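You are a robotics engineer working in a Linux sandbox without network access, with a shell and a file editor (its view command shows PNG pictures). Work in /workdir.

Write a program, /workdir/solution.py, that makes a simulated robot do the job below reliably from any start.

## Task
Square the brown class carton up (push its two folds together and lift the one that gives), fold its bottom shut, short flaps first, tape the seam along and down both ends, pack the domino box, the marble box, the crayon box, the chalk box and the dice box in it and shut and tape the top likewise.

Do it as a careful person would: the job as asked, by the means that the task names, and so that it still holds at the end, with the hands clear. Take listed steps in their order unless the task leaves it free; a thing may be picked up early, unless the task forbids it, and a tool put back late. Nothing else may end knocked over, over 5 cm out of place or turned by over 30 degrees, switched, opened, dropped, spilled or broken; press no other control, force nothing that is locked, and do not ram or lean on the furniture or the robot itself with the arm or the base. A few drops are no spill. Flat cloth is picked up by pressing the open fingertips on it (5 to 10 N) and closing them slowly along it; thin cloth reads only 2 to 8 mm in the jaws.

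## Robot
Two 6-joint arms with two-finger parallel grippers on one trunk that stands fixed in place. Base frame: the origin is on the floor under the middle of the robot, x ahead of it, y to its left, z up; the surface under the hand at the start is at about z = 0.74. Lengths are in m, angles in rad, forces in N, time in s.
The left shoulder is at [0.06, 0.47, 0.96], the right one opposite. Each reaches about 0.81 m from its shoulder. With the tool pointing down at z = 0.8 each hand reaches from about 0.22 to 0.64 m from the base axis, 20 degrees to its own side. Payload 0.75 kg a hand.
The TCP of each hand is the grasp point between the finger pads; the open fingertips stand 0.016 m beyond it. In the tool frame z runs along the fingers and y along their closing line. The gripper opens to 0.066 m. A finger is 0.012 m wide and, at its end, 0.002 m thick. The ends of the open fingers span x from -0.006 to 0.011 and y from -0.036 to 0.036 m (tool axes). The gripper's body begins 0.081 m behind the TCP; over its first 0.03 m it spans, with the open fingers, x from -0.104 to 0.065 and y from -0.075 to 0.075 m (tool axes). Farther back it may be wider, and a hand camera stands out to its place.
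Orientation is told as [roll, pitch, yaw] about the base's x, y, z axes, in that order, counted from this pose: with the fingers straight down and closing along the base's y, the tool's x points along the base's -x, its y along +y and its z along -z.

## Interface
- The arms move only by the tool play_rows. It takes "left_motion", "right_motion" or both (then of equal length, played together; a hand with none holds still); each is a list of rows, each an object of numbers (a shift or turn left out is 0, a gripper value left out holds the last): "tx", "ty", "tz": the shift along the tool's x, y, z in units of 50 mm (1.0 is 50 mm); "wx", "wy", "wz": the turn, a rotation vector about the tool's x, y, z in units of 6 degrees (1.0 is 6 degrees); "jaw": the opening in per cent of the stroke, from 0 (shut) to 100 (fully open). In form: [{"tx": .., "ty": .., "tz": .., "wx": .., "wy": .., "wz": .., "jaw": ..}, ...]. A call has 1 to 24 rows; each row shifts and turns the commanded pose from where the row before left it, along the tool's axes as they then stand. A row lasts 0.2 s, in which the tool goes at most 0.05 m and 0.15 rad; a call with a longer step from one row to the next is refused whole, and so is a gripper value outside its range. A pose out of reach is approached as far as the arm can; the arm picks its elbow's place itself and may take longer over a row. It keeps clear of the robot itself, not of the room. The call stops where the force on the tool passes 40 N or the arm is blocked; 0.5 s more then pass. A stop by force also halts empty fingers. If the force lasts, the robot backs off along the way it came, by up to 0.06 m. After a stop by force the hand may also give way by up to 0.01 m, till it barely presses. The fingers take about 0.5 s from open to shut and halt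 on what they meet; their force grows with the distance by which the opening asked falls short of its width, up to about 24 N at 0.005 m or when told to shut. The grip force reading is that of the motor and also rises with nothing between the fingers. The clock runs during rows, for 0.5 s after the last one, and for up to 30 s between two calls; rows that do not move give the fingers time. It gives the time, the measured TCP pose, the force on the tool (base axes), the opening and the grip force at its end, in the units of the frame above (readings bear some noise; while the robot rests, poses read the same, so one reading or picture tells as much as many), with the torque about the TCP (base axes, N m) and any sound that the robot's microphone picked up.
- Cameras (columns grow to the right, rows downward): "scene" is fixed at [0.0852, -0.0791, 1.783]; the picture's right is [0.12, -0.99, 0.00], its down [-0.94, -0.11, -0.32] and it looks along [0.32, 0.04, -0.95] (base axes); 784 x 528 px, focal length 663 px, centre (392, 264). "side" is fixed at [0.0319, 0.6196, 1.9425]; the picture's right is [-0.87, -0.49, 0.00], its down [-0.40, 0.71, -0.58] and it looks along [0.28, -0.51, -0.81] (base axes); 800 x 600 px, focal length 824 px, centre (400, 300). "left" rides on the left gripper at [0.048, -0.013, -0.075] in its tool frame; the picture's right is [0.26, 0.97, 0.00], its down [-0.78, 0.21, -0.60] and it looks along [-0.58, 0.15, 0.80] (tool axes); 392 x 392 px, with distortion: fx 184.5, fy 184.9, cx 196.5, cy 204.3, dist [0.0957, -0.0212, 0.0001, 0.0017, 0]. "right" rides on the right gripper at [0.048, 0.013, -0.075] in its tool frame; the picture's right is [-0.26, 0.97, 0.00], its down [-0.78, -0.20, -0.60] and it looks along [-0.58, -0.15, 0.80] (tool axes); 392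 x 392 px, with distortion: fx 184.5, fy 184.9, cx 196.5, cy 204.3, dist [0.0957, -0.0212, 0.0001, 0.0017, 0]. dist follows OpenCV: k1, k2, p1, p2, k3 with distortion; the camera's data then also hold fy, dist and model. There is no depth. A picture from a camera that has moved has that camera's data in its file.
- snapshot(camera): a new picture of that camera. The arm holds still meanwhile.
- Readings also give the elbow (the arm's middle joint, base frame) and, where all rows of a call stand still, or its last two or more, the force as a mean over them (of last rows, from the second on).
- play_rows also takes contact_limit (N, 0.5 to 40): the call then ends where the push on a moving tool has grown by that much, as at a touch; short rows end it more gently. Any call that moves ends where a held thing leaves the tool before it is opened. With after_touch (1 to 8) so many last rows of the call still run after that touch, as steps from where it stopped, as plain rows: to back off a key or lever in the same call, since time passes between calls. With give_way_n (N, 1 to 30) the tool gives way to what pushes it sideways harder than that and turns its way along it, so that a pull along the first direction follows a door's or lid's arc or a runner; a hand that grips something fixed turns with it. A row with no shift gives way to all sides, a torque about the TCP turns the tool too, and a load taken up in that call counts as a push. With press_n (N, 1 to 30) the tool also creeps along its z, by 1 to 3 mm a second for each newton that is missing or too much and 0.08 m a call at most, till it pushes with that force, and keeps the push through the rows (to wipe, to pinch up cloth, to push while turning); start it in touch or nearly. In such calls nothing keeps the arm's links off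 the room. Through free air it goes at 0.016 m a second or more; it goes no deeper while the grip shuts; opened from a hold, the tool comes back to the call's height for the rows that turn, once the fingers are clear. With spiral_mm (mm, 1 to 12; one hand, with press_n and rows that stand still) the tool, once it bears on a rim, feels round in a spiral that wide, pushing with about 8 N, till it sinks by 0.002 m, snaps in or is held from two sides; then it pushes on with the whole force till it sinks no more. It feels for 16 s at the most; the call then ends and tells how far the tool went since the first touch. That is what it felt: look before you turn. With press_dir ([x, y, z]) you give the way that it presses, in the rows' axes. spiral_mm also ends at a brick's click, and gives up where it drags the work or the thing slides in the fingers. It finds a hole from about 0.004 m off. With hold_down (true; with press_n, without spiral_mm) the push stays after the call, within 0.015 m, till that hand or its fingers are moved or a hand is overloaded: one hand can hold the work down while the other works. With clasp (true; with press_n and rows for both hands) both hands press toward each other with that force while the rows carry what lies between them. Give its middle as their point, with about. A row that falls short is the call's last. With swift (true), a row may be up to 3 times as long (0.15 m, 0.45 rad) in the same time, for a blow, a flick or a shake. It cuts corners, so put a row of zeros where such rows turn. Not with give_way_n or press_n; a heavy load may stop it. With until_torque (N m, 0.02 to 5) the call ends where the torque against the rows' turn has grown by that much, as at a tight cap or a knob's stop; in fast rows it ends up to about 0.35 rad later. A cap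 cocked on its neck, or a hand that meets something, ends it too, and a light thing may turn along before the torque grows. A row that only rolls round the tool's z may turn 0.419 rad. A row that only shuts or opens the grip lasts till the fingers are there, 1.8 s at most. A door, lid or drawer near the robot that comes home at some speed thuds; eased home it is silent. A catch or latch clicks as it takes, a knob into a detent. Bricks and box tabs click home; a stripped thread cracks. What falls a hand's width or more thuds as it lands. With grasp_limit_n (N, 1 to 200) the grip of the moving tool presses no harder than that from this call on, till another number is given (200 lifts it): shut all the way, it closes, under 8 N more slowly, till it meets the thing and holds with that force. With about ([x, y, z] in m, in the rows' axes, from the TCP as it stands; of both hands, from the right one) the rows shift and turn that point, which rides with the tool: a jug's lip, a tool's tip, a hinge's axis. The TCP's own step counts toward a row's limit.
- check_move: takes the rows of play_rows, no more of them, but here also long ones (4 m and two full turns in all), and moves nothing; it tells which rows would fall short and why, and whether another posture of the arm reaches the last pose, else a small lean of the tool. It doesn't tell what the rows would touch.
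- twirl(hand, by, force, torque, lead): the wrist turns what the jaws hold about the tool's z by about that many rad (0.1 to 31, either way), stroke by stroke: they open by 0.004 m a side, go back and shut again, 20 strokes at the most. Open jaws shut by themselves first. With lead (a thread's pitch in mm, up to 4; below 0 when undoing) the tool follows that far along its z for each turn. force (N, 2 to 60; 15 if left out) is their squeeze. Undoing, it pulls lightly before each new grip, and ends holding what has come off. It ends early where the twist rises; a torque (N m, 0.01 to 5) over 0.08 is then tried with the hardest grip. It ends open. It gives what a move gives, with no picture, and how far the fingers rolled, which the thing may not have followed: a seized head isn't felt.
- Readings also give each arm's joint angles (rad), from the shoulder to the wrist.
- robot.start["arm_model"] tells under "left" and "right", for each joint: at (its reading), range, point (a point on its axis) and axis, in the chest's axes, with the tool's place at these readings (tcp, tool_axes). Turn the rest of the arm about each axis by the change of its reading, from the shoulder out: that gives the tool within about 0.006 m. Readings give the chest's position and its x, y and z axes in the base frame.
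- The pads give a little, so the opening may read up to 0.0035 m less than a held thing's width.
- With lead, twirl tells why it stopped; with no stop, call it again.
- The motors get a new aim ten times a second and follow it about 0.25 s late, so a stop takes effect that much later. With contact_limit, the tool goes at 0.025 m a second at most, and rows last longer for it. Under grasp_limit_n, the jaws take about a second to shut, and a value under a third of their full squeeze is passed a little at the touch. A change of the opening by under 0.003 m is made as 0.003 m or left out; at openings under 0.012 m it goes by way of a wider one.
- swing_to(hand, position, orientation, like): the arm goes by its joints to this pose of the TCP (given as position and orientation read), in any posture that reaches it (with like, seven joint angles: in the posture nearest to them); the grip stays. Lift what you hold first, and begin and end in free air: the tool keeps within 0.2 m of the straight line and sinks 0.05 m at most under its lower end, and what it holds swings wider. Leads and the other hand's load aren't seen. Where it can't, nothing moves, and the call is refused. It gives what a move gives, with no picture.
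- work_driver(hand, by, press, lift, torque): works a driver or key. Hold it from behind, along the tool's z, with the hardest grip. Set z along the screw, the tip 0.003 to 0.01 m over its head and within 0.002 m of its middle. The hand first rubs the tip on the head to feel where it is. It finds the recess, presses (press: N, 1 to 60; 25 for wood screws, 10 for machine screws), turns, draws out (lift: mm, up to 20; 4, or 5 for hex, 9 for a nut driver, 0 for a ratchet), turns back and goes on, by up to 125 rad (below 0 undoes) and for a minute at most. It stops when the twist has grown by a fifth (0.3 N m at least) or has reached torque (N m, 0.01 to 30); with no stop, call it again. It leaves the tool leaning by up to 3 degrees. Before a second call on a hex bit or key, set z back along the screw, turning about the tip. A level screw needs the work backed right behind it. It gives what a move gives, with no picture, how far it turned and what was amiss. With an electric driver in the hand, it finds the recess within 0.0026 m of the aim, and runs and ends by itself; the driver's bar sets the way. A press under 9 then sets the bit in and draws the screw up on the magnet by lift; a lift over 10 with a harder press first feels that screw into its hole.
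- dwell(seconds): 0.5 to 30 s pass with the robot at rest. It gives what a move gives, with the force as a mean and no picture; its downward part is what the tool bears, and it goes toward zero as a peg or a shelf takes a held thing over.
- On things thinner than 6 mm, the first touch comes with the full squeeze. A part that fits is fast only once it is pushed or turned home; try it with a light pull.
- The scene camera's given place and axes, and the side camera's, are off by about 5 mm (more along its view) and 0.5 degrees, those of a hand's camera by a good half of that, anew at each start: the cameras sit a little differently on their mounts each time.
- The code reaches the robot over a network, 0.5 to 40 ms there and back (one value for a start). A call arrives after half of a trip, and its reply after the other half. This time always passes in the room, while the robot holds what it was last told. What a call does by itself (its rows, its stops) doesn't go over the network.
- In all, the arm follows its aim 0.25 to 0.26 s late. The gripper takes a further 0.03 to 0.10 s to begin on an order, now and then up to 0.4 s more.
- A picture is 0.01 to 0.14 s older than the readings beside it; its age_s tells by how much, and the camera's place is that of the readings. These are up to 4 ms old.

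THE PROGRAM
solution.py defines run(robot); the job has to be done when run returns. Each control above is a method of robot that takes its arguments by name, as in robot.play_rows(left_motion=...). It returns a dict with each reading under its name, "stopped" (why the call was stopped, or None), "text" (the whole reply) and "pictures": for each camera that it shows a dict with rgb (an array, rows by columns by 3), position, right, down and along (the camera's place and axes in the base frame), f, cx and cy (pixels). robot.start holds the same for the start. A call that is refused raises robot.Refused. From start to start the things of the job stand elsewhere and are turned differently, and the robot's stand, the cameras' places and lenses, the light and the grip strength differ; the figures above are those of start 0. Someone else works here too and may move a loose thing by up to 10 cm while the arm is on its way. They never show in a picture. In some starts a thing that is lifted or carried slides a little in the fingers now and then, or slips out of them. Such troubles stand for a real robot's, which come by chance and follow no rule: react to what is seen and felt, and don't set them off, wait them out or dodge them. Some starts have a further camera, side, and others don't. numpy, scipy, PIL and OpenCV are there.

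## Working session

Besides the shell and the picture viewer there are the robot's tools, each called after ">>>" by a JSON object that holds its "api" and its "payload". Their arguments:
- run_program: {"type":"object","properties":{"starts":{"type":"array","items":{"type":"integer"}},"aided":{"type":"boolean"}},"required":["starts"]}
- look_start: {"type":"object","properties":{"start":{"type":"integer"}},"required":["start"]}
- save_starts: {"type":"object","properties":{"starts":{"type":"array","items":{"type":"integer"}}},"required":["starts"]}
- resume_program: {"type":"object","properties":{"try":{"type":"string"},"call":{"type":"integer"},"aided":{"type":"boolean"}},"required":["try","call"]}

Start 0 reads:
time_s: 0.0
left_position: [0.3589, 0.2138, 1.0157]
left_orientation: [0.011, 0.01, -0.002]
left_contact_force: [0.3, -0.3, -1.2]
left_torque: [-0.04, -0.06, 0.0]
left_grip_width: 0.0659
left_finger_force: 0.0
left_joint angles: [0.709, 0.131, 0.0, 1.553, 0.0, 1.471, 0.707]
left_elbow: [0.135, 0.4059, 1.2499]
right_position: [0.3285, -0.1289, 1.0297]
right_orientation: [-0.014, 0.01, 0.003]
right_contact_force: [-0.1, -0.2, 0.1]
right_torque: [0.01, 0.02, 0.02]
right_grip_width: 0.0659
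right_finger_force: 0.1
right_joint angles: [0.904, 0.271, 0.0, 1.312, 0.0, 1.576, 0.899]
right_elbow: [0.145, -0.362, 1.2329]
chest position: [0.0, -0.0, 0.9599]
chest axes: [[1.0, 0.0, 0.0], [0.0, 1.0, 0.0], [0.0, 0.0, 1.0]]
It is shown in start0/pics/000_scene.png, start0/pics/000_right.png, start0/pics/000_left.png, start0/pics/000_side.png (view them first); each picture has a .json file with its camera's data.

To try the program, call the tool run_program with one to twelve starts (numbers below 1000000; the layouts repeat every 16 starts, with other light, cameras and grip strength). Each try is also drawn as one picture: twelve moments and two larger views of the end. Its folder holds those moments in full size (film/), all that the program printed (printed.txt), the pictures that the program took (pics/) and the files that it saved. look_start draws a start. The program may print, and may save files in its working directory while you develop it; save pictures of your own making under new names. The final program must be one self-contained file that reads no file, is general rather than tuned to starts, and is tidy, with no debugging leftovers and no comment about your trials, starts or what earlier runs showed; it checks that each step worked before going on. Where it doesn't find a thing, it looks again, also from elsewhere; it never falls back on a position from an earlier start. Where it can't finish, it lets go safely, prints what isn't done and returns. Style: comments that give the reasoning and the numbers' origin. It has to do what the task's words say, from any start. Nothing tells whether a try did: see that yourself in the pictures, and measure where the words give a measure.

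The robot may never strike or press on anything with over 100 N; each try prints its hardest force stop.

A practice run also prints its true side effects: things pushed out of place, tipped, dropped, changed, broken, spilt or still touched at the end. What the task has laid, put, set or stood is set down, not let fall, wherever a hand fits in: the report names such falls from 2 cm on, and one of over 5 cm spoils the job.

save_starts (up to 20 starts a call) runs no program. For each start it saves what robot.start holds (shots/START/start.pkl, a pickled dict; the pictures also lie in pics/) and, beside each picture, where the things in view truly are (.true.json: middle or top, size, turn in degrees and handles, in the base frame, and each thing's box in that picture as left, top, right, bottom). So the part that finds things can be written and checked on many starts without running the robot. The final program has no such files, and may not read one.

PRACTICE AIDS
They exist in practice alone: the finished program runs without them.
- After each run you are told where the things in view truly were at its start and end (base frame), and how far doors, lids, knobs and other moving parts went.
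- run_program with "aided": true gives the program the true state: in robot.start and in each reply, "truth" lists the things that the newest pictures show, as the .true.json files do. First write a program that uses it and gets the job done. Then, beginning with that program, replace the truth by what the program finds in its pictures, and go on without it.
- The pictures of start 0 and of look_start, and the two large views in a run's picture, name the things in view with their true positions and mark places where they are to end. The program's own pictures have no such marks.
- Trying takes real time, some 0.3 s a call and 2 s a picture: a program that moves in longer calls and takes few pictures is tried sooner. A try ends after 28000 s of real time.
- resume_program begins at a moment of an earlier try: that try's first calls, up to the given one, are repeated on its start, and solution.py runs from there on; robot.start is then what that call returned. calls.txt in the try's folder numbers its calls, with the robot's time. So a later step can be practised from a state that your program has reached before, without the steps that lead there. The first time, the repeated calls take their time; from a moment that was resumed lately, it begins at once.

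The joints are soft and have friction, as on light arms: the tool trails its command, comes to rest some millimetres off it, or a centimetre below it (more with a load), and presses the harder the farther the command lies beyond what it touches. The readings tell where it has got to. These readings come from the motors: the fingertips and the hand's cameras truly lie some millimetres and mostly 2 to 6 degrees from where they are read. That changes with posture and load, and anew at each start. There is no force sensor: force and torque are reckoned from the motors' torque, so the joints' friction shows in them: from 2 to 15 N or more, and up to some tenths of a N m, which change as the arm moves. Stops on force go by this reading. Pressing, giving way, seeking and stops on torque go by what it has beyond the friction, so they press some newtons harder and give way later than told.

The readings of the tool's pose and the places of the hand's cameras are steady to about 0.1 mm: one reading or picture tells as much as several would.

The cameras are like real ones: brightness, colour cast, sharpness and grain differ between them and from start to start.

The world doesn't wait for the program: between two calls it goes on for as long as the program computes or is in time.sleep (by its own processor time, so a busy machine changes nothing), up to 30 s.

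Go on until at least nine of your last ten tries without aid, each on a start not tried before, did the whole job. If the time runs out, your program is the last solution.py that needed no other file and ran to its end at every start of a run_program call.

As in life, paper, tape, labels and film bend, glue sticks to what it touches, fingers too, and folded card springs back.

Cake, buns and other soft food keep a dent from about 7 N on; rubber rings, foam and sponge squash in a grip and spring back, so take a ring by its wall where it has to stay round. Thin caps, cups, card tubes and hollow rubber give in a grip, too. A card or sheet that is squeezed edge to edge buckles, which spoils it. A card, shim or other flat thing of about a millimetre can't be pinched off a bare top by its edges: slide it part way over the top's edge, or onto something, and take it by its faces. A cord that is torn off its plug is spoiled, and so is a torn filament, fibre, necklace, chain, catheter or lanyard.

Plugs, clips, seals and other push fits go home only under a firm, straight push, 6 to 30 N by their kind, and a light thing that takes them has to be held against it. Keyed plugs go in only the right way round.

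```bash
cd /workdir; ls -laR . | head -50; nproc; free -g; python3 -c "import cv2, numpy, scipy; print(cv2.__version__, numpy.__version__, scipy.__version__)"; for f in start0/pics/*.json; do echo $f; cat $f; echo; done
```

```text
.:
total 16
drwxr-xr-x  4 agent agent 4096 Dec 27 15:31 .
drwxr-xr-x 22 root  root  4096 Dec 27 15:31 ..
drwxr-xr-x  2 agent agent 4096 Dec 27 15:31 pics
drwxr-xr-x  3 agent agent 4096 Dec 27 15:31 start0

./pics:
total 8
drwxr-xr-x 2 agent agent 4096 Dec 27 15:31 .
drwxr-xr-x 4 agent agent 4096 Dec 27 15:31 ..

./start0:
total 12
drwxr-xr-x 3 agent agent 4096 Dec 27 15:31 .
drwxr-xr-x 4 agent agent 4096 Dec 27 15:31 ..
drwxr-xr-x 2 agent agent 4096 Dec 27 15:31 pics

./start0/pics:
total 1680
drwxr-xr-x 2 agent agent   4096 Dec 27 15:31 .
drwxr-xr-x 3 agent agent   4096 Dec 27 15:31 ..
-rw-r--r-- 1 agent agent    275 Jan  1  1970 000_left.json
-rw-r--r-- 1 agent agent 243411 Jan  1  1970 000_left.png
-rw-r--r-- 1 agent agent    278 Jan  1  1970 000_right.json
-rw-r--r-- 1 agent agent 234543 Jan  1  1970 000_right.png
-rw-r--r-- 1 agent agent    197 Jan  1  1970 000_scene.json
-rw-r--r-- 1 agent agent 558922 Jan  1  1970 000_scene.png
-rw-r--r-- 1 agent agent    198 Jan  1  1970 000_side.json
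-rw-r--r-- 1 agent agent 648504 Jan  1  1970 000_side.png
2
               total        used        free      shared  buff/cache   available
Mem:               3           0           3           0           0           3
Swap:              0           0           0
4.12.0 2.3.5 1.16.1
start0/pics/000_left.json
{"position": [0.3117, 0.2002, 1.091], "right": [-0.2533, 0.9673, 0.0114], "down": [0.7821, 0.1978, 0.5908], "along": [0.5693, 0.1586, -0.8067], "f": 184.5, "cx": 196.5, "cy": 204.3, "fy": 184.9, "dist": [0.0957, -0.0212, 0.0001, 0.0017, 0], "model": "radial", "age_s": 0.033}
start0/pics/000_right.json
{"position": [0.281, -0.1153, 1.1044], "right": [0.2528, 0.9674, -0.0173], "down": [0.7824, -0.1938, 0.5919], "along": [0.5692, -0.1632, -0.8058], "f": 184.5, "cx": 196.5, "cy": 204.3, "fy": 184.9, "dist": [0.0957, -0.0212, 0.0001, 0.0017, 0], "model": "radial", "age_s": 0.018}
start0/pics/000_scene.json
{"position": [0.0852, -0.0791, 1.783], "right": [0.117, -0.9931, 0.0], "down": [-0.9408, -0.1109, -0.3203], "along": [0.3181, 0.0375, -0.9473], "f": 662.9, "cx": 392.0, "cy": 264.0, "age_s": 0.038}
start0/pics/000_side.json
{"position": [0.0319, 0.6196, 1.9425], "right": [-0.8717, -0.4901, 0.0], "down": [-0.3988, 0.7094, -0.5812], "along": [0.2848, -0.5066, -0.8138], "f": 824.2, "cx": 400.0, "cy": 300.0, "age_s": 0.04}
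```

View /workdir/start0/pics/000_scene.png

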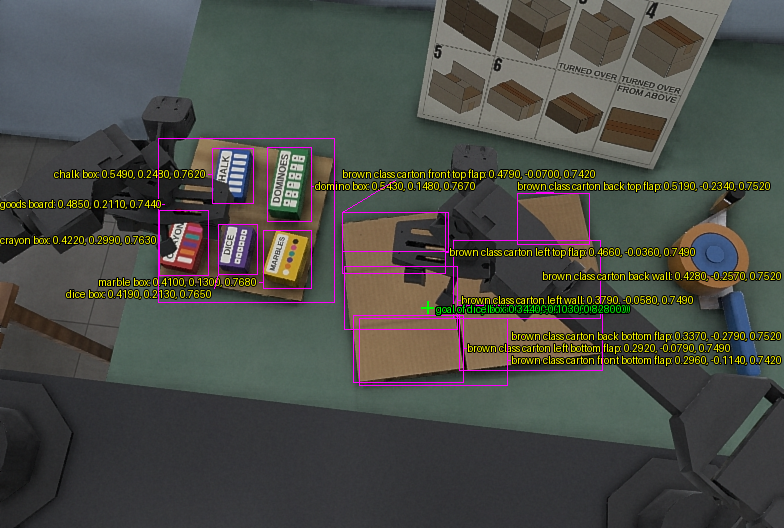

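View /workdir/start0/pics/000_side.png

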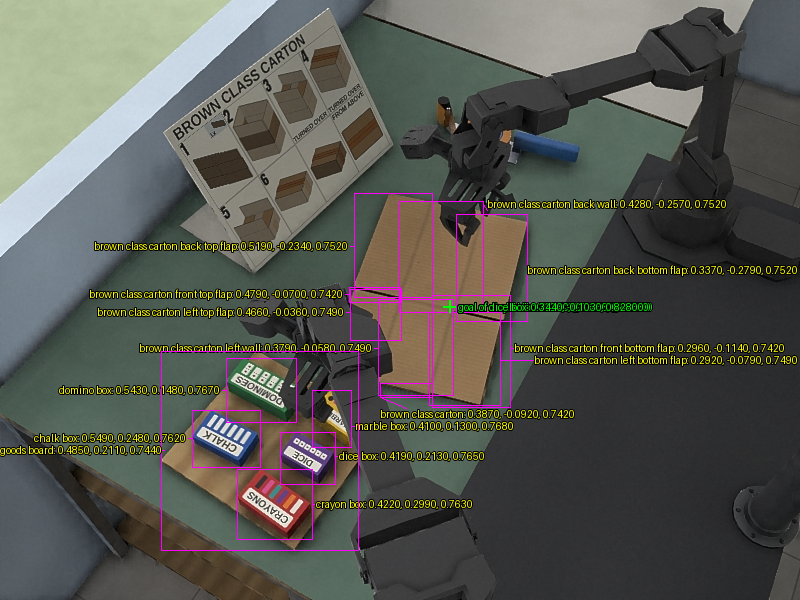

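View /workdir/start0/pics/000_left.png

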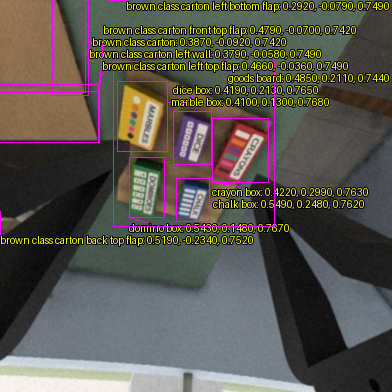

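View /workdir/start0/pics/000_right.png

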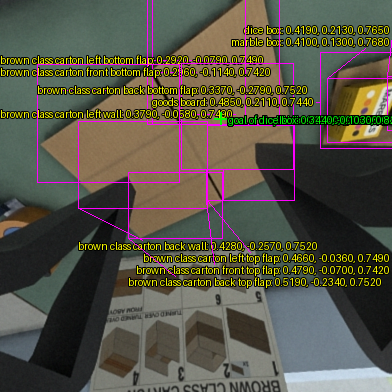

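>>> {"api": "save_starts", "payload": {"starts": [0,1,2,3,4,5,6,7,8,9,10,11,12,13,14,15]}}

```text
shots/0: start.pkl, pics/000_scene.true.json, pics/000_right.true.json, pics/000_left.true.json, pics/000_side.true.json
shots/1: start.pkl, pics/000_scene.true.json, pics/000_right.true.json, pics/000_left.true.json, pics/000_side.true.json
shots/2: start.pkl, pics/000_scene.true.json, pics/000_right.true.json, pics/000_left.true.json, pics/000_side.true.json
shots/3: start.pkl, pics/000_scene.true.json, pics/000_right.true.json, pics/000_left.true.json, pics/000_side.true.json
shots/4: start.pkl, pics/000_scene.true.json, pics/000_right.true.json, pics/000_left.true.json, pics/000_side.true.json
shots/5: start.pkl, pics/000_scene.true.json, pics/000_right.true.json, pics/000_left.true.json, pics/000_side.true.json
shots/6: start.pkl, pics/000_scene.true.json, pics/000_right.true.json, pics/000_left.true.json, pics/000_side.true.json
shots/7: start.pkl, pics/000_scene.true.json, pics/000_right.true.json, pics/000_left.true.json, pics/000_side.true.json
shots/8: start.pkl, pics/000_scene.true.json, pics/000_right.true.json, pics/000_left.true.json, pics/000_side.true.json
shots/9: start.pkl, pics/000_scene.true.json, pics/000_right.true.json, pics/000_left.true.json, pics/000_side.true.json
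shots/10: start.pkl, pics/000_scene.true.json, pics/000_right.true.json, pics/000_left.true.json, pics/000_side.true.json
shots/11: start.pkl, pics/000_scene.true.json, pics/000_right.true.json, pics/000_left.true.json, pics/000_side.true.json
shots/12: start.pkl, pics/000_scene.true.json, pics/000_right.true.json, pics/000_left.true.json, pics/000_side.true.json
shots/13: start.pkl, pics/000_scene.true.json, pics/000_right.true.json, pics/000_left.true.json, pics/000_side.true.json
shots/14: start.pkl, pics/000_scene.true.json, pics/000_right.true.json, pics/000_left.true.json, pics/000_side.true.json
shots/15: start.pkl, pics/000_scene.true.json, pics/000_right.true.json, pics/000_left.true.json, pics/000_side.true.json
```

```bash
cd /workdir; ls -R shots/0 shots/1; cat shots/0/pics/000_scene.true.json; echo; python3 -c "
import pickle
d=pickle.load(open('shots/0/start.pkl','rb'))
for k,v in d.items():
    if k=='pictures':
        for c,p in v.items(): print(c,{a:(b.shape if hasattr(b,'shape') and a=='rgb' else b) for a,b in p.items()})
    else: print(k,':',v)
"
```

```text
shots/0:
pics
start.pkl

shots/0/pics:
000_left.json
000_left.png
000_left.true.json
000_right.json
000_right.png
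000_right.true.json
000_scene.json
000_scene.png
000_scene.true.json
000_side.json
000_side.png
000_side.true.json

shots/1:
pics
start.pkl

shots/1/pics:
000_left.json
000_left.png
000_left.true.json
000_right.json
000_right.png
000_right.true.json
000_scene.json
000_scene.png
000_scene.true.json
000_side.json
000_side.png
000_side.true.json
{"time_s": 0.0, "things": [{"name": "brown class carton", "centre": [0.387, -0.092, 0.742], "size": [0.24, 0.101, 0.004], "yaw": -76.0, "tilt": 0, "foot_top_z": [0.74, 0.743]}, {"name": "domino box", "centre": [0.543, 0.148, 0.767], "size": [0.115, 0.05, 0.036], "yaw": 0.0, "tilt": 0, "foot_top_z": [0.749, 0.785], "box": [267, 147, 311, 221]}, {"name": "brown class carton inside", "top": [0.344, -0.103, 0.828], "size": [0.228, 0.158], "yaw": -76.0}, {"name": "marble box", "centre": [0.41, 0.13, 0.768], "size": [0.075, 0.054, 0.038], "yaw": -7.0, "tilt": 0, "foot_top_z": [0.749, 0.787], "box": [263, 230, 311, 288]}, {"name": "crayon box", "centre": [0.422, 0.299, 0.763], "size": [0.095, 0.055, 0.028], "yaw": -5.0, "tilt": 0, "foot_top_z": [0.749, 0.777], "box": [159, 210, 208, 275]}, {"name": "chalk box", "centre": [0.549, 0.248, 0.762], "size": [0.088, 0.052, 0.026], "yaw": 2.0, "tilt": 0, "foot_top_z": [0.749, 0.775], "box": [212, 148, 253, 203]}, {"name": "dice box", "centre": [0.419, 0.213, 0.765], "size": [0.07, 0.044, 0.032], "yaw": -1.0, "tilt": 0, "foot_top_z": [0.749, 0.781], "box": [218, 224, 257, 274]}, {"name": "brown class carton left bottom flap", "centre": [0.292, -0.079, 0.749], "handles": [[0.264, -0.114, 0.75]], "moves": "turns", "axis": [0.24, -0.97, 0.03], "pivot": [0.334, -0.069, 0.749], "now": 0.0, "shut_open": [90.0, 0.0], "box": [353, 315, 463, 382]}, {"name": "brown class carton front bottom flap", "centre":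 [0.296, -0.114, 0.742], "handles": [[0.253, -0.085, 0.742]], "moves": "turns", "axis": [-0.24, 0.97, 0.0], "pivot": [0.338, -0.104, 0.742], "now": 0.0, "shut_open": [90.0, 0.0], "box": [359, 318, 507, 385]}, {"name": "brown class carton left wall", "centre": [0.379, -0.058, 0.749], "moves": "turns", "axis": [-0.97, -0.24, 0.0], "pivot": [0.399, -0.14, 0.75], "now": 2.0, "shut_open": [90.0, 0.0], "box": [344, 266, 457, 329]}, {"name": "goods board", "centre": [0.485, 0.211, 0.744], "size": [0.24, 0.26, 0.009], "yaw": -93.0, "tilt": 0, "foot_top_z": [0.74, 0.749], "box": [158, 138, 334, 302]}, {"name": "brown class carton back bottom flap", "centre": [0.337, -0.279, 0.752], "handles": [[0.312, -0.326, 0.752]], "moves": "turns", "axis": [0.24, -0.97, 0.0], "pivot": [0.379, -0.269, 0.752], "now": 0.0, "shut_open": [90.0, 0.0], "box": [459, 305, 602, 370]}, {"name": "brown class carton back wall", "centre": [0.428, -0.257, 0.752], "moves": "turns", "axis": [-0.97, -0.24, 0.0], "pivot": [0.457, -0.373, 0.75], "now": 178.0, "shut_open": [90.0, 0.0], "box": [453, 240, 600, 318]}, {"name": "brown class carton left top flap", "centre": [0.466, -0.036, 0.749], "handles": [[0.5, -0.028, 0.749]], "moves": "turns", "axis": [-0.24, 0.97, -0.03], "pivot": [0.424, -0.047, 0.749], "now": 0.0, "shut_open": [90.0, 0.0], "box": [342, 212, 445, 273]}, {"name": "brown class carton front top flap", "centre": [0.479, -0.07, 0.742], "handles": [[0.512, -0.061, 0.742]], "moves": "turns", "axis": [0.24, -0.97, 0.0], "pivot": [0.437, -0.08, 0.742], "now": 0.0, "shut_open": [90.0, 0.0], "box": [342, 212, 448, 251]}, {"name": "brown class carton back top flap", "centre": [0.519, -0.234, 0.752], "handles": [[0.553, -0.226, 0.752]], "moves": "turns", "axis": [-0.24, 0.97, 0.0], "pivot": [0.477, -0.245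, 0.752], "now": 0.0, "shut_open": [90.0, 0.0], "box": [517, 193, 589, 244]}]}
stopped : None
text : time_s: 0.0
left_position: [0.3589, 0.2138, 1.0157]
left_orientation: [0.011, 0.01, -0.002]
left_contact_force: [0.3, -0.3, -1.2]
left_torque: [-0.04, -0.06, 0.0]
left_grip_width: 0.0659
left_finger_force: 0.0
left_joint angles: [0.709, 0.131, 0.0, 1.553, 0.0, 1.471, 0.707]
left_elbow: [0.135, 0.4059, 1.2499]
right_position: [0.3285, -0.1289, 1.0297]
right_orientation: [-0.014, 0.01, 0.003]
right_contact_force: [-0.1, -0.2, 0.1]
right_torque: [0.01, 0.02, 0.02]
right_grip_width: 0.0659
right_finger_force: 0.1
right_joint angles: [0.904, 0.271, 0.0, 1.312, 0.0, 1.576, 0.899]
right_elbow: [0.145, -0.362, 1.2329]
chest position: [0.0, -0.0, 0.9599]
chest axes: [[1.0, 0.0, 0.0], [0.0, 1.0, 0.0], [0.0, 0.0, 1.0]]
time_s : 0.0
left_position : [0.3589, 0.2138, 1.0157]
left_orientation : [0.011, 0.01, -0.002]
left_contact_force : [0.3, -0.3, -1.2]
left_torque : [-0.04, -0.06, 0.0]
left_grip_width : 0.0659
left_finger_force : 0.0
left_joint angles : [0.709, 0.131, 0.0, 1.553, 0.0, 1.471, 0.707]
left_elbow : [0.135, 0.4059, 1.2499]
right_position : [0.3285, -0.1289, 1.0297]
right_orientation : [-0.014, 0.01, 0.003]
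right_contact_force : [-0.1, -0.2, 0.1]
right_torque : [0.01, 0.02, 0.02]
right_grip_width : 0.0659
right_finger_force : 0.1
right_joint angles : [0.904, 0.271, 0.0, 1.312, 0.0, 1.576, 0.899]
right_elbow : [0.145, -0.362, 1.2329]
chest position : [0.0, -0.0, 0.9599]
chest axes : [[1.0, 0.0, 0.0], [0.0, 1.0, 0.0], [0.0, 0.0, 1.0]]
scene {'position': array([ 0.0852, -0.0791,  1.783 ]), 'right': array([ 0.117 , -0.9931,  0.    ]), 'down': array([-0.9408, -0.1109, -0.3203]), 'along': array([ 0.3181,  0.0375, -0.9473]), 'f': 662.9, 'cx': 392.0, 'cy': 264.0, 'age_s': 0.038, 'rgb': (528, 784, 3)}
right {'position': array([ 0.281 , -0.1153,  1.1044]), 'right': array([ 0.2528,  0.9674, -0.0173]), 'down': array([ 0.7824, -0.1938,  0.5919]), 'along': array([ 0.5692, -0.1632, -0.8058]), 'f': 184.5, 'cx': 196.5, 'cy': 204.3, 'fy': 184.9, 'dist': array([ 0.0957, -0.0212,  0.0001,  0.0017,  0.    ]), 'model': 'radial', 'age_s': 0.018, 'rgb': (392, 392, 3)}
left {'position': array([0.3117, 0.2002, 1.091 ]), 'right': array([-0.2533,  0.9673,  0.0114]), 'down': array([0.7821, 0.1978, 0.5908]), 'along': array([ 0.5693,  0.1586, -0.8067]), 'f': 184.5, 'cx': 196.5, 'cy': 204.3, 'fy': 184.9, 'dist': array([ 0.0957, -0.0212,  0.0001,  0.0017,  0.    ]), 'model': 'radial', 'age_s': 0.033, 'rgb': (392, 392, 3)}
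side {'position': array([0.0319, 0.6196, 1.9425]), 'right': array([-0.8717, -0.4901,  0.    ]), 'down': array([-0.3988,  0.7094, -0.5812]), 'along': array([ 0.2848, -0.5066, -0.8138]), 'f': 824.2, 'cx': 400.0, 'cy': 300.0, 'age_s': 0.04, 'rgb': (600, 800, 3)}
arm_model : {'left': {'at': [0.70913, 0.1309, 0.0, 1.55404, -0.00052, 1.47079, 0.70651], 'range': [[-3.05433, 3.05433], [-1.81514, 1.22173], [0.0, 0.0], [0.03491, 3.10669], [-3.05433, 3.05433], [-1.8326, 2.19911], [-3.05433, 3.05433]], 'point': [[0.06, 0.47, -0.0481], [0.06, 0.47, 0.0], [0.06, 0.47, 0.0], [0.1345, 0.4061, 0.2897], [0.2853, 0.2767, 0.2669], [0.3607, 0.212, 0.2555], [0.3596, 0.213, 0.1508]], 'axis': [[0.0, 0.0, -1.0], [0.6512, 0.7589, 0.0], [0.0, 0.0, 0.0], [0.6512, 0.7589, 0.0], [-0.754, 0.6469, 0.1139], [0.6512, 0.7589, 0.0006], [0.0104, -0.0097, 0.9999]], 'slides': [False, False, False, False, False, False, False], 'tcp': [0.3587, 0.2139, 0.0558], 'tool_axes': [[-1.0, 0.0019, 0.0096], [0.002, 1.0, 0.0096], [-0.0096, 0.0097, -0.9999]]}, 'right': {'at': [0.90443, 0.27105, 0.0, 1.31214, -0.00052, 1.57656, 0.89972], 'range': [[-3.05433, 3.05433], [-1.81514, 1.22173], [0.0, 0.0], [0.03491, 3.10669], [-3.05433, 3.05433], [-1.8326, 2.19911], [-3.05433, 3.05433]], 'point': [[0.06, -0.47, -0.048], [0.06, -0.47, 0.0], [0.06, -0.47, 0.0], [0.1451, -0.3618, 0.2731], [0.2687, -0.2046, 0.2706], [0.3305, -0.1259, 0.2694], [0.3294, -0.1275, 0.1647]], 'axis': [[0.0, 0.0, 1.0], [-0.7861, 0.6181, 0.0], [0.0, 0.0, 0.0], [-0.7861, 0.6181, 0.0], [0.618, 0.7861, -0.0124], [-0.7861, 0.6181, -0.0006], [-0.0107, -0.0146, -0.9998]], 'slides': [False, False, False, False, False, False, False], 'tcp': [0.3284, -0.1289, 0.0697], 'tool_axes': [[-0.9999, -0.004, 0.01], [-0.0041, 0.9999, -0.0145], [-0.0099, -0.0146, -0.9998]]}}
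```

```bash
cd /workdir; mkdir -p v; python3 -c "
import pickle, cv2, numpy as np
ims=[]
for s in range(16):
    d=pickle.load(open(f'shots/{s}/start.pkl','rb'))
    p=d['pictures']
    print(s,list(p), p['scene']['position'], p['scene']['along'], p['scene']['f'], p['scene']['rgb'].shape, d['left_position'],d['right_position'], d['chest position'], d['arm_model']['left']['point'][1], p.get('side',{}).get('position'))
    ims.append(cv2.resize(p['scene']['rgb'][:,:,::-1],(588,396),interpolation=cv2.INTER_AREA))
for k in range(2):
    cv2.imwrite(f'v/all{k}.png',np.vstack([np.hstack(ims[8*k+i*2:8*k+i*2+2]) for i in range(4)]))
"
python3 -c "
import json
for s in range(16):
    t=json.load(open(f'/workdir/shots/{s}/pics/000_scene.true.json'))['things']
    print(s)
    for x in t:
        if 'size' in x: print('   ',x['name'],x.get('centre',x.get('top')),x['size'],x['yaw'])
"
```

```text
0 ['scene', 'right', 'left', 'side'] [ 0.0852 -0.0791  1.783 ] [ 0.3181  0.0375 -0.9473] 662.9 (528, 784, 3) [0.3589, 0.2138, 1.0157] [0.3285, -0.1289, 1.0297] [0.0, -0.0, 0.9599] [0.06, 0.47, 0.0] [0.0319 0.6196 1.9425]
1 ['scene', 'right', 'left', 'side'] [0.5137 0.1737 2.0168] [-0.0161 -0.1845 -0.9827] 601.5 (528, 784, 3) [0.3414, 0.6999, 1.0679] [0.3547, -0.2204, 1.0741] [-0.0, -0.0001, 0.9601] [0.06, 0.47, 0.0] [-0.3073  0.7741  1.9419]
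2 ['scene', 'right', 'left', 'side'] [-0.0262  0.2436  1.8876] [ 0.4308 -0.0748 -0.8994] 588.4 (528, 784, 3) [0.3407, 0.6967, 0.9702] [0.3603, -0.2103, 1.0223] [-0.0001, 0.0, 0.9602] [0.06, 0.47, 0.0] [ 0.0676 -0.7578  1.4181]
3 ['scene', 'right', 'left', 'side'] [0.2216 0.4555 1.9207] [ 0.2067 -0.3587 -0.9103] 657.8 (528, 784, 3) [0.2797, 0.7594, 1.0594] [0.2788, -0.0746, 1.0387] [0.0002, 0.0, 0.96] [0.06, 0.47, 0.0] [0.008  1.0778 1.9263]
4 ['scene', 'right', 'left', 'side'] [0.0049 0.3661 2.2424] [ 0.3257 -0.2677 -0.9068] 725.3 (528, 784, 3) [0.3165, 0.7248, 0.9952] [0.3848, -0.1582, 0.9724] [-0.0001, 0.0001, 0.9598] [0.06, 0.47, 0.0] [-0.4237  0.8963  2.3206]
5 ['scene', 'right', 'left', 'side'] [0.3223 0.1823 1.9989] [ 0.0406 -0.2782 -0.9597] 641.9 (528, 784, 3) [0.3749, 0.6461, 0.9738] [0.3494, -0.2281, 1.0784] [-0.0001, -0.0001, 0.96] [0.06, 0.47, 0.0] [-0.156   0.8284  1.9923]
6 ['scene', 'right', 'left', 'side'] [0.1857 0.2826 1.9311] [ 0.2455 -0.229  -0.942 ] 634.9 (528, 784, 3) [0.2976, 0.7451, 1.0656] [0.3375, -0.1011, 1.0135] [0.0001, -0.0, 0.9599] [0.06, 0.47, 0.0] [ 0.2571 -0.6289  1.5422]
7 ['scene', 'right', 'left', 'side'] [0.1107 0.1717 2.136 ] [ 0.255  -0.1464 -0.9558] 725.3 (528, 784, 3) [0.3556, 0.2189, 1.0517] [0.3357, -0.1072, 1.0132] [-0.0, 0.0002, 0.9599] [0.06, 0.47, 0.0] [ 0.3089 -0.7609  1.4046]
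8 ['scene', 'right', 'left', 'side'] [0.1142 0.4021 1.8915] [ 0.271  -0.3747 -0.8867] 683.7 (528, 784, 3) [0.3318, 0.71, 1.0289] [0.3323, -0.1164, 1.017] [-0.0001, -0.0, 0.96] [0.06, 0.47, 0.0] [ 0.1808 -0.7635  1.4492]
9 ['scene', 'right', 'left', 'side'] [0.2814 0.2552 1.7401] [ 0.0955 -0.2859 -0.9535] 592.3 (528, 784, 3) [0.3215, 0.1466, 1.0437] [0.3059, -0.1768, 1.0648] [0.0001, -0.0001, 0.96] [0.06, 0.47, 0.0] [0.2581 0.7041 1.341 ]
10 ['scene', 'right', 'left', 'side'] [0.5378 0.1749 1.7447] [-0.0131 -0.279  -0.9602] 550.6 (528, 784, 3) [0.3488, 0.0499, 1.0148] [0.3592, -0.213, 1.0503] [-0.0001, -0.0, 0.96] [0.06, 0.47, 0.0] [ 0.4322 -0.8107  1.481 ]
11 ['scene', 'right', 'left', 'side'] [0.34   0.0858 1.766 ] [ 0.1419 -0.1979 -0.9699] 610.9 (528, 784, 3) [0.3323, 0.1196, 1.0534] [0.3232, -0.1403, 1.0144] [0.0, -0.0002, 0.96] [0.06, 0.47, 0.0] [0.349  0.6869 1.3306]
12 ['scene', 'right', 'left', 'side'] [0.1493 0.2925 1.9229] [ 0.2745 -0.1521 -0.9495] 603.6 (528, 784, 3) [0.3465, 0.6898, 0.9793] [0.3692, -0.1949, 1.0355] [0.0001, 0.0001, 0.9601] [0.06, 0.47, 0.0] [ 0.2211 -0.7881  1.4364]
13 ['scene', 'right', 'left', 'side'] [0.0457 0.2954 2.0792] [ 0.2898 -0.1774 -0.9405] 725.3 (528, 784, 3) [0.4062, 0.3042, 0.9883] [0.3427, -0.0802, 1.0121] [0.0, -0.0001, 0.9598] [0.06, 0.47, 0.0] [-0.5281 -0.9682  1.8004]
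14 ['scene', 'right', 'left', 'side'] [ 0.1663 -0.1428  1.7619] [ 0.2069  0.1237 -0.9705] 642.0 (528, 784, 3) [0.3282, 0.1296, 1.0045] [0.4147, -0.2025, 0.9794] [-0.0002, 0.0001, 0.9601] [0.06, 0.47, 0.0] [0.0268 0.5712 1.8781]
15 ['scene', 'right', 'left', 'side'] [ 0.1854 -0.1568  1.7958] [ 0.2454  0.141  -0.9591] 636.9 (528, 784, 3) [0.3233, 0.1417, 1.0304] [0.2747, -0.0852, 1.0519] [0.0, 0.0001, 0.9599] [0.06, 0.47, 0.0] [ 0.0048 -0.8419  1.783 ]
0
    brown class carton [0.387, -0.092, 0.742] [0.24, 0.101, 0.004] -76.0
    domino box [0.543, 0.148, 0.767] [0.115, 0.05, 0.036] 0.0
    brown class carton inside [0.344, -0.103, 0.828] [0.228, 0.158] -76.0
    marble box [0.41, 0.13, 0.768] [0.075, 0.054, 0.038] -7.0
    crayon box [0.422, 0.299, 0.763] [0.095, 0.055, 0.028] -5.0
    chalk box [0.549, 0.248, 0.762] [0.088, 0.052, 0.026] 2.0
    dice box [0.419, 0.213, 0.765] [0.07, 0.044, 0.032] -1.0
    goods board [0.485, 0.211, 0.744] [0.24, 0.26, 0.009] -93.0
1
    brown class carton [0.468, -0.177, 0.742] [0.24, 0.101, 0.004] -106.0
    domino box [0.64, 0.069, 0.767] [0.115, 0.05, 0.036] -27.0
    brown class carton inside [0.426, -0.165, 0.828] [0.228, 0.158] -106.0
    marble box [0.512, 0.112, 0.768] [0.075, 0.054, 0.038] -34.0
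    crayon box [0.599, 0.259, 0.763] [0.095, 0.055, 0.028] -32.0
    chalk box [0.69, 0.156, 0.762] [0.088, 0.052, 0.026] -25.0
    dice box [0.558, 0.183, 0.765] [0.07, 0.044, 0.032] -28.0
2
    domino box [0.423, 0.085, 0.767] [0.115, 0.05, 0.036] -89.0
    brown class carton inside [0.354, -0.165, 0.828] [0.228, 0.158] -92.0
    marble box [0.402, 0.218, 0.768] [0.075, 0.054, 0.038] -96.0
    crayon box [0.572, 0.209, 0.763] [0.095, 0.055, 0.028] -94.0
    chalk box [0.523, 0.081, 0.762] [0.088, 0.052, 0.026] -87.0
    dice box [0.486, 0.21, 0.765] [0.07, 0.044, 0.032] -90.0
3
    brown class carton [0.429, -0.06, 0.742] [0.24, 0.101, 0.004] -119.0
    domino box [0.53, 0.341, 0.767] [0.115, 0.05, 0.036] 161.0
    brown class carton inside [0.39, -0.038, 0.828] [0.228, 0.158] -119.0
    marble box [0.662, 0.316, 0.768] [0.075, 0.054, 0.038] 154.0
    crayon box [0.597, 0.159, 0.763] [0.095, 0.055, 0.028] 156.0
    chalk box [0.493, 0.248, 0.762] [0.088, 0.052, 0.026] 163.0
    dice box [0.627, 0.239, 0.765] [0.07, 0.044, 0.032] 160.0
4
    brown class carton [0.433, -0.124, 0.742] [0.24, 0.101, 0.004] -82.0
    domino box [0.551, 0.311, 0.767] [0.115, 0.05, 0.036] 123.0
    brown class carton inside [0.389, -0.131, 0.828] [0.228, 0.158] -82.0
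    marble box [0.641, 0.21, 0.768] [0.075, 0.054, 0.038] 116.0
    crayon box [0.493, 0.126, 0.763] [0.095, 0.055, 0.028] 118.0
    chalk box [0.465, 0.26, 0.762] [0.088, 0.052, 0.026] 125.0
    dice box [0.566, 0.171, 0.765] [0.07, 0.044, 0.032] 122.0
    blue tape gun [0.502, -0.491, 0.769] [0.307, 0.125, 0.058] 7.0
5
    brown class carton [0.368, -0.253, 0.742] [0.24, 0.101, 0.004] -68.0
    domino box [0.436, 0.147, 0.767] [0.115, 0.05, 0.036] -155.0
    brown class carton inside [0.327, -0.27, 0.828] [0.228, 0.158] -68.0
    marble box [0.549, 0.22, 0.768] [0.075, 0.054, 0.038] -162.0
    crayon box [0.61, 0.061, 0.763] [0.095, 0.055, 0.028] -160.0
    chalk box [0.473, 0.054, 0.762] [0.088, 0.052, 0.026] -153.0
    dice box [0.576, 0.14, 0.765] [0.07, 0.044, 0.032] -156.0
6
    domino box [0.507, 0.305, 0.767] [0.115, 0.05, 0.036] 164.0
    brown class carton inside [0.382, -0.075, 0.828] [0.228, 0.158] -87.0
    marble box [0.64, 0.286, 0.768] [0.075, 0.054, 0.038] 157.0
    crayon box [0.582, 0.126, 0.763] [0.095, 0.055, 0.028] 159.0
    chalk box [0.474, 0.211, 0.762] [0.088, 0.052, 0.026] 166.0
    dice box [0.609, 0.208, 0.765] [0.07, 0.044, 0.032] 163.0
7
    brown class carton [0.358, -0.093, 0.742] [0.24, 0.101, 0.004] -81.0
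    domino box [0.428, 0.225, 0.767] [0.115, 0.05, 0.036] -107.0
    brown class carton inside [0.314, -0.1, 0.828] [0.228, 0.158] -81.0
    marble box [0.449, 0.358, 0.768] [0.075, 0.054, 0.038] -114.0
    crayon box [0.608, 0.298, 0.763] [0.095, 0.055, 0.028] -112.0
    chalk box [0.522, 0.191, 0.762] [0.088, 0.052, 0.026] -105.0
    dice box [0.527, 0.326, 0.765] [0.07, 0.044, 0.032] -108.0
8
    brown class carton [0.438, -0.16, 0.742] [0.24, 0.101, 0.004] -100.0
    domino box [0.448, 0.252, 0.767] [0.115, 0.05, 0.036] 175.0
    brown class carton inside [0.394, -0.152, 0.828] [0.228, 0.158] -100.0
    marble box [0.583, 0.259, 0.768] [0.075, 0.054, 0.038] 168.0
    crayon box [0.556, 0.091, 0.763] [0.095, 0.055, 0.028] 170.0
    chalk box [0.434, 0.153, 0.762] [0.088, 0.052, 0.026] 177.0
    dice box [0.567, 0.176, 0.765] [0.07, 0.044, 0.032] 174.0
9
    brown class carton [0.41, -0.146, 0.742] [0.24, 0.101, 0.004] -70.0
    domino box [0.448, 0.272, 0.767] [0.115, 0.05, 0.036] 131.0
    brown class carton inside [0.368, -0.161, 0.828] [0.228, 0.158] -70.0
    marble box [0.55, 0.184, 0.768] [0.075, 0.054, 0.038] 124.0
    crayon box [0.414, 0.081, 0.763] [0.095, 0.055, 0.028] 126.0
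    chalk box [0.369, 0.21, 0.762] [0.088, 0.052, 0.026] 133.0
    dice box [0.481, 0.135, 0.765] [0.07, 0.044, 0.032] 130.0
    goods board [0.439, 0.186, 0.744] [0.24, 0.26, 0.009] 38.0
10
    brown class carton [0.469, -0.203, 0.742] [0.24, 0.101, 0.004] -63.0
    domino box [0.53, 0.037, 0.767] [0.115, 0.05, 0.036] -16.0
    brown class carton inside [0.43, -0.223, 0.828] [0.228, 0.158] -63.0
    marble box [0.397, 0.056, 0.768] [0.075, 0.054, 0.038] -23.0
    crayon box [0.454, 0.216, 0.763] [0.095, 0.055, 0.028] -21.0
    chalk box [0.563, 0.132, 0.762] [0.088, 0.052, 0.026] -14.0
    dice box [0.428, 0.134, 0.765] [0.07, 0.044, 0.032] -17.0
    goods board [0.491, 0.114, 0.744] [0.24, 0.26, 0.009] -109.0
11
    brown class carton [0.43, -0.121, 0.742] [0.24, 0.101, 0.004] -102.0
    domino box [0.586, 0.092, 0.767] [0.115, 0.05, 0.036] -6.0
    brown class carton inside [0.386, -0.111, 0.828] [0.228, 0.158] -102.0
    marble box [0.452, 0.086, 0.768] [0.075, 0.054, 0.038] -13.0
    crayon box [0.479, 0.254, 0.763] [0.095, 0.055, 0.028] -11.0
    chalk box [0.601, 0.191, 0.762] [0.088, 0.052, 0.026] -4.0
    dice box [0.468, 0.168, 0.765] [0.07, 0.044, 0.032] -7.0
    goods board [0.534, 0.16, 0.744] [0.24, 0.26, 0.009] -99.0
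12
    domino box [0.512, 0.089, 0.767] [0.115, 0.05, 0.036] 15.0
    brown class carton inside [0.352, -0.153, 0.828] [0.228, 0.158] -101.0
    marble box [0.389, 0.036, 0.768] [0.075, 0.054, 0.038] 8.0
    crayon box [0.355, 0.203, 0.763] [0.095, 0.055, 0.028] 10.0
    chalk box [0.492, 0.187, 0.762] [0.088, 0.052, 0.026] 17.0
    dice box [0.375, 0.119, 0.765] [0.07, 0.044, 0.032] 14.0
13
    brown class carton [0.411, -0.039, 0.742] [0.24, 0.101, 0.004] -62.0
    domino box [0.381, 0.269, 0.767] [0.115, 0.05, 0.036] -96.0
    brown class carton inside [0.372, -0.059, 0.828] [0.228, 0.158] -62.0
    marble box [0.376, 0.404, 0.768] [0.075, 0.054, 0.038] -103.0
    crayon box [0.543, 0.375, 0.763] [0.095, 0.055, 0.028] -101.0
    chalk box [0.48, 0.254, 0.762] [0.088, 0.052, 0.026] -94.0
    dice box [0.458, 0.387, 0.765] [0.07, 0.044, 0.032] -97.0
    goods board [0.45, 0.321, 0.744] [0.24, 0.26, 0.009] 171.0
14
    brown class carton [0.386, -0.141, 0.742] [0.24, 0.101, 0.004] -107.0
    domino box [0.382, 0.201, 0.767] [0.115, 0.05, 0.036] -174.0
    brown class carton inside [0.344, -0.128, 0.828] [0.228, 0.158] -107.0
    marble box [0.513, 0.234, 0.768] [0.075, 0.054, 0.038] 179.0
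    crayon box [0.52, 0.064, 0.763] [0.095, 0.055, 0.028] -179.0
    chalk box [0.388, 0.101, 0.762] [0.088, 0.052, 0.026] -172.0
    dice box [0.513, 0.15, 0.765] [0.07, 0.044, 0.032] -175.0
    goods board [0.448, 0.144, 0.744] [0.24, 0.26, 0.009] 93.0
15
    domino box [0.48, 0.326, 0.767] [0.115, 0.05, 0.036] 138.0
    brown class carton inside [0.398, -0.085, 0.828] [0.228, 0.158] -98.0
    marble box [0.592, 0.252, 0.768] [0.075, 0.054, 0.038] 131.0
    crayon box [0.471, 0.133, 0.763] [0.095, 0.055, 0.028] 133.0
    chalk box [0.41, 0.255, 0.762] [0.088, 0.052, 0.026] 140.0
    dice box [0.53, 0.195, 0.765] [0.07, 0.044, 0.032] 137.0
    goods board [0.482, 0.24, 0.744] [0.24, 0.26, 0.009] 45.0
```

View /workdir/v/all0.png

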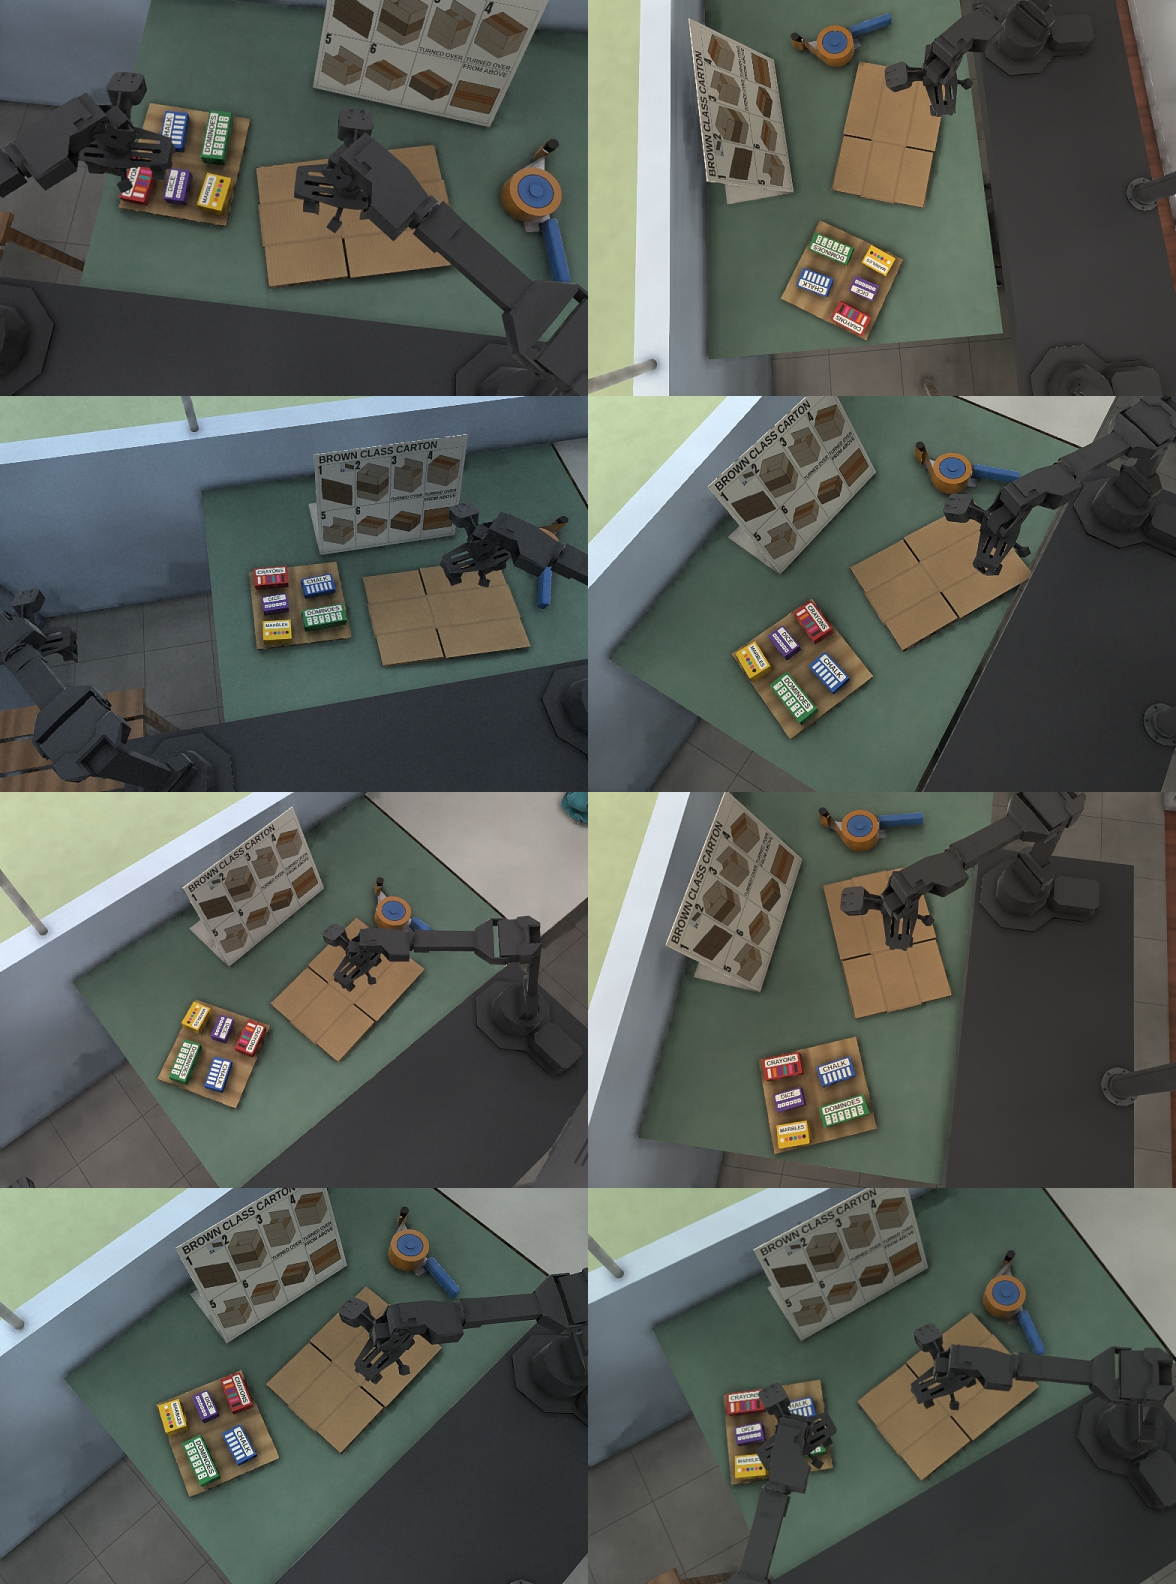

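View /workdir/v/all1.png

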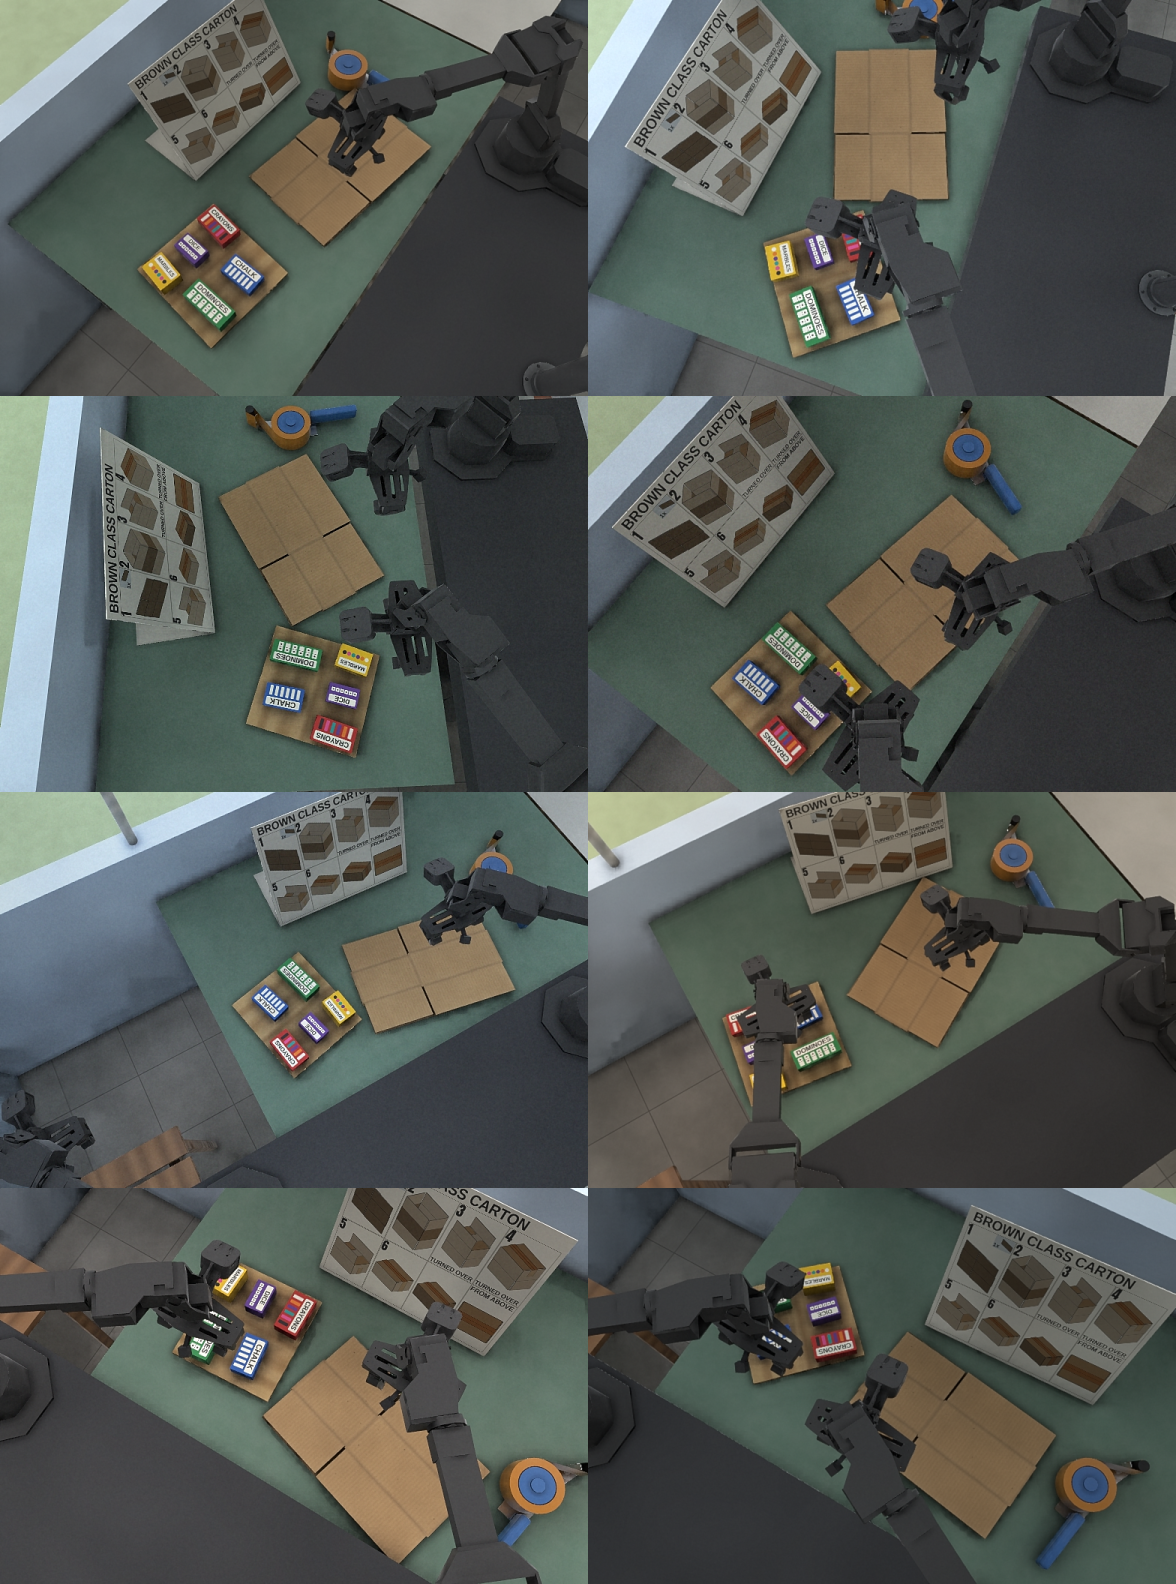

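```bash
cd /workdir; python3 -c "
import pickle, cv2, numpy as np
ims=[]
for s in range(16):
    d=pickle.load(open(f'shots/{s}/start.pkl','rb'))
    p=d['pictures']
    ims.append(cv2.resize(p['side']['rgb'][:,:,::-1],(560,420),interpolation=cv2.INTER_AREA))
for k in range(2):
    cv2.imwrite(f'v/all{k}.png',np.vstack([np.hstack(ims[8*k+i*2:8*k+i*2+2]) for i in range(4)]))
"
python3 -c "
import json,glob
for s in range(16):
  for f in glob.glob(f'/workdir/shots/{s}/pics/*.true.json'):
    t=json.load(open(f))['things']
    for x in t:
        if 'gun' in x['name'] or 'tape' in x['name'] or 'card' in x['name'] or 'sheet' in x['name']: print(s,f[-20:],x)
names=set()
for f in glob.glob(f'/workdir/shots/*/pics/*.true.json'):
    for x in json.load(open(f))['things']: names.add(x['name'])
print(names)
"
```

```text
4 s/000_side.true.json {'name': 'blue tape gun', 'centre': [0.502, -0.491, 0.769], 'size': [0.307, 0.125, 0.058], 'yaw': 7.0, 'tilt': 0, 'foot_top_z': [0.74, 0.798], 'handles': [[0.412, -0.52, 0.769]], 'box': [531, 177, 616, 228]}
4 /000_scene.true.json {'name': 'blue tape gun', 'centre': [0.502, -0.491, 0.769], 'size': [0.307, 0.125, 0.058], 'yaw': 7.0, 'tilt': 0, 'foot_top_z': [0.74, 0.798], 'handles': [[0.412, -0.52, 0.769]], 'box': [499, 113, 578, 187]}
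4 /000_right.true.json {'name': 'blue tape gun', 'centre': [0.502, -0.491, 0.769], 'size': [0.307, 0.125, 0.058], 'yaw': 7.0, 'tilt': 0, 'foot_top_z': [0.74, 0.798], 'handles': [[0.412, -0.52, 0.769]], 'box': [-8, 173, 77, 241]}
4 s/000_left.true.json {'name': 'blue tape gun', 'centre': [0.502, -0.491, 0.769], 'size': [0.307, 0.125, 0.058], 'yaw': 7.0, 'tilt': 0, 'foot_top_z': [0.74, 0.798], 'handles': [[0.412, -0.52, 0.769]]}
{'brown class carton front bottom flap', 'goods board', 'brown class carton back top flap', 'domino box', 'crayon box', 'dice box', 'brown class carton inside', 'chalk box', 'brown class carton back bottom flap', 'brown class carton left bottom flap', 'brown class carton left wall', 'brown class carton right bottom flap', 'brown class carton right wall', 'brown class carton back wall', 'blue tape gun', 'brown class carton', 'brown class carton left top flap', 'marble box', 'brown class carton front top flap'}
```

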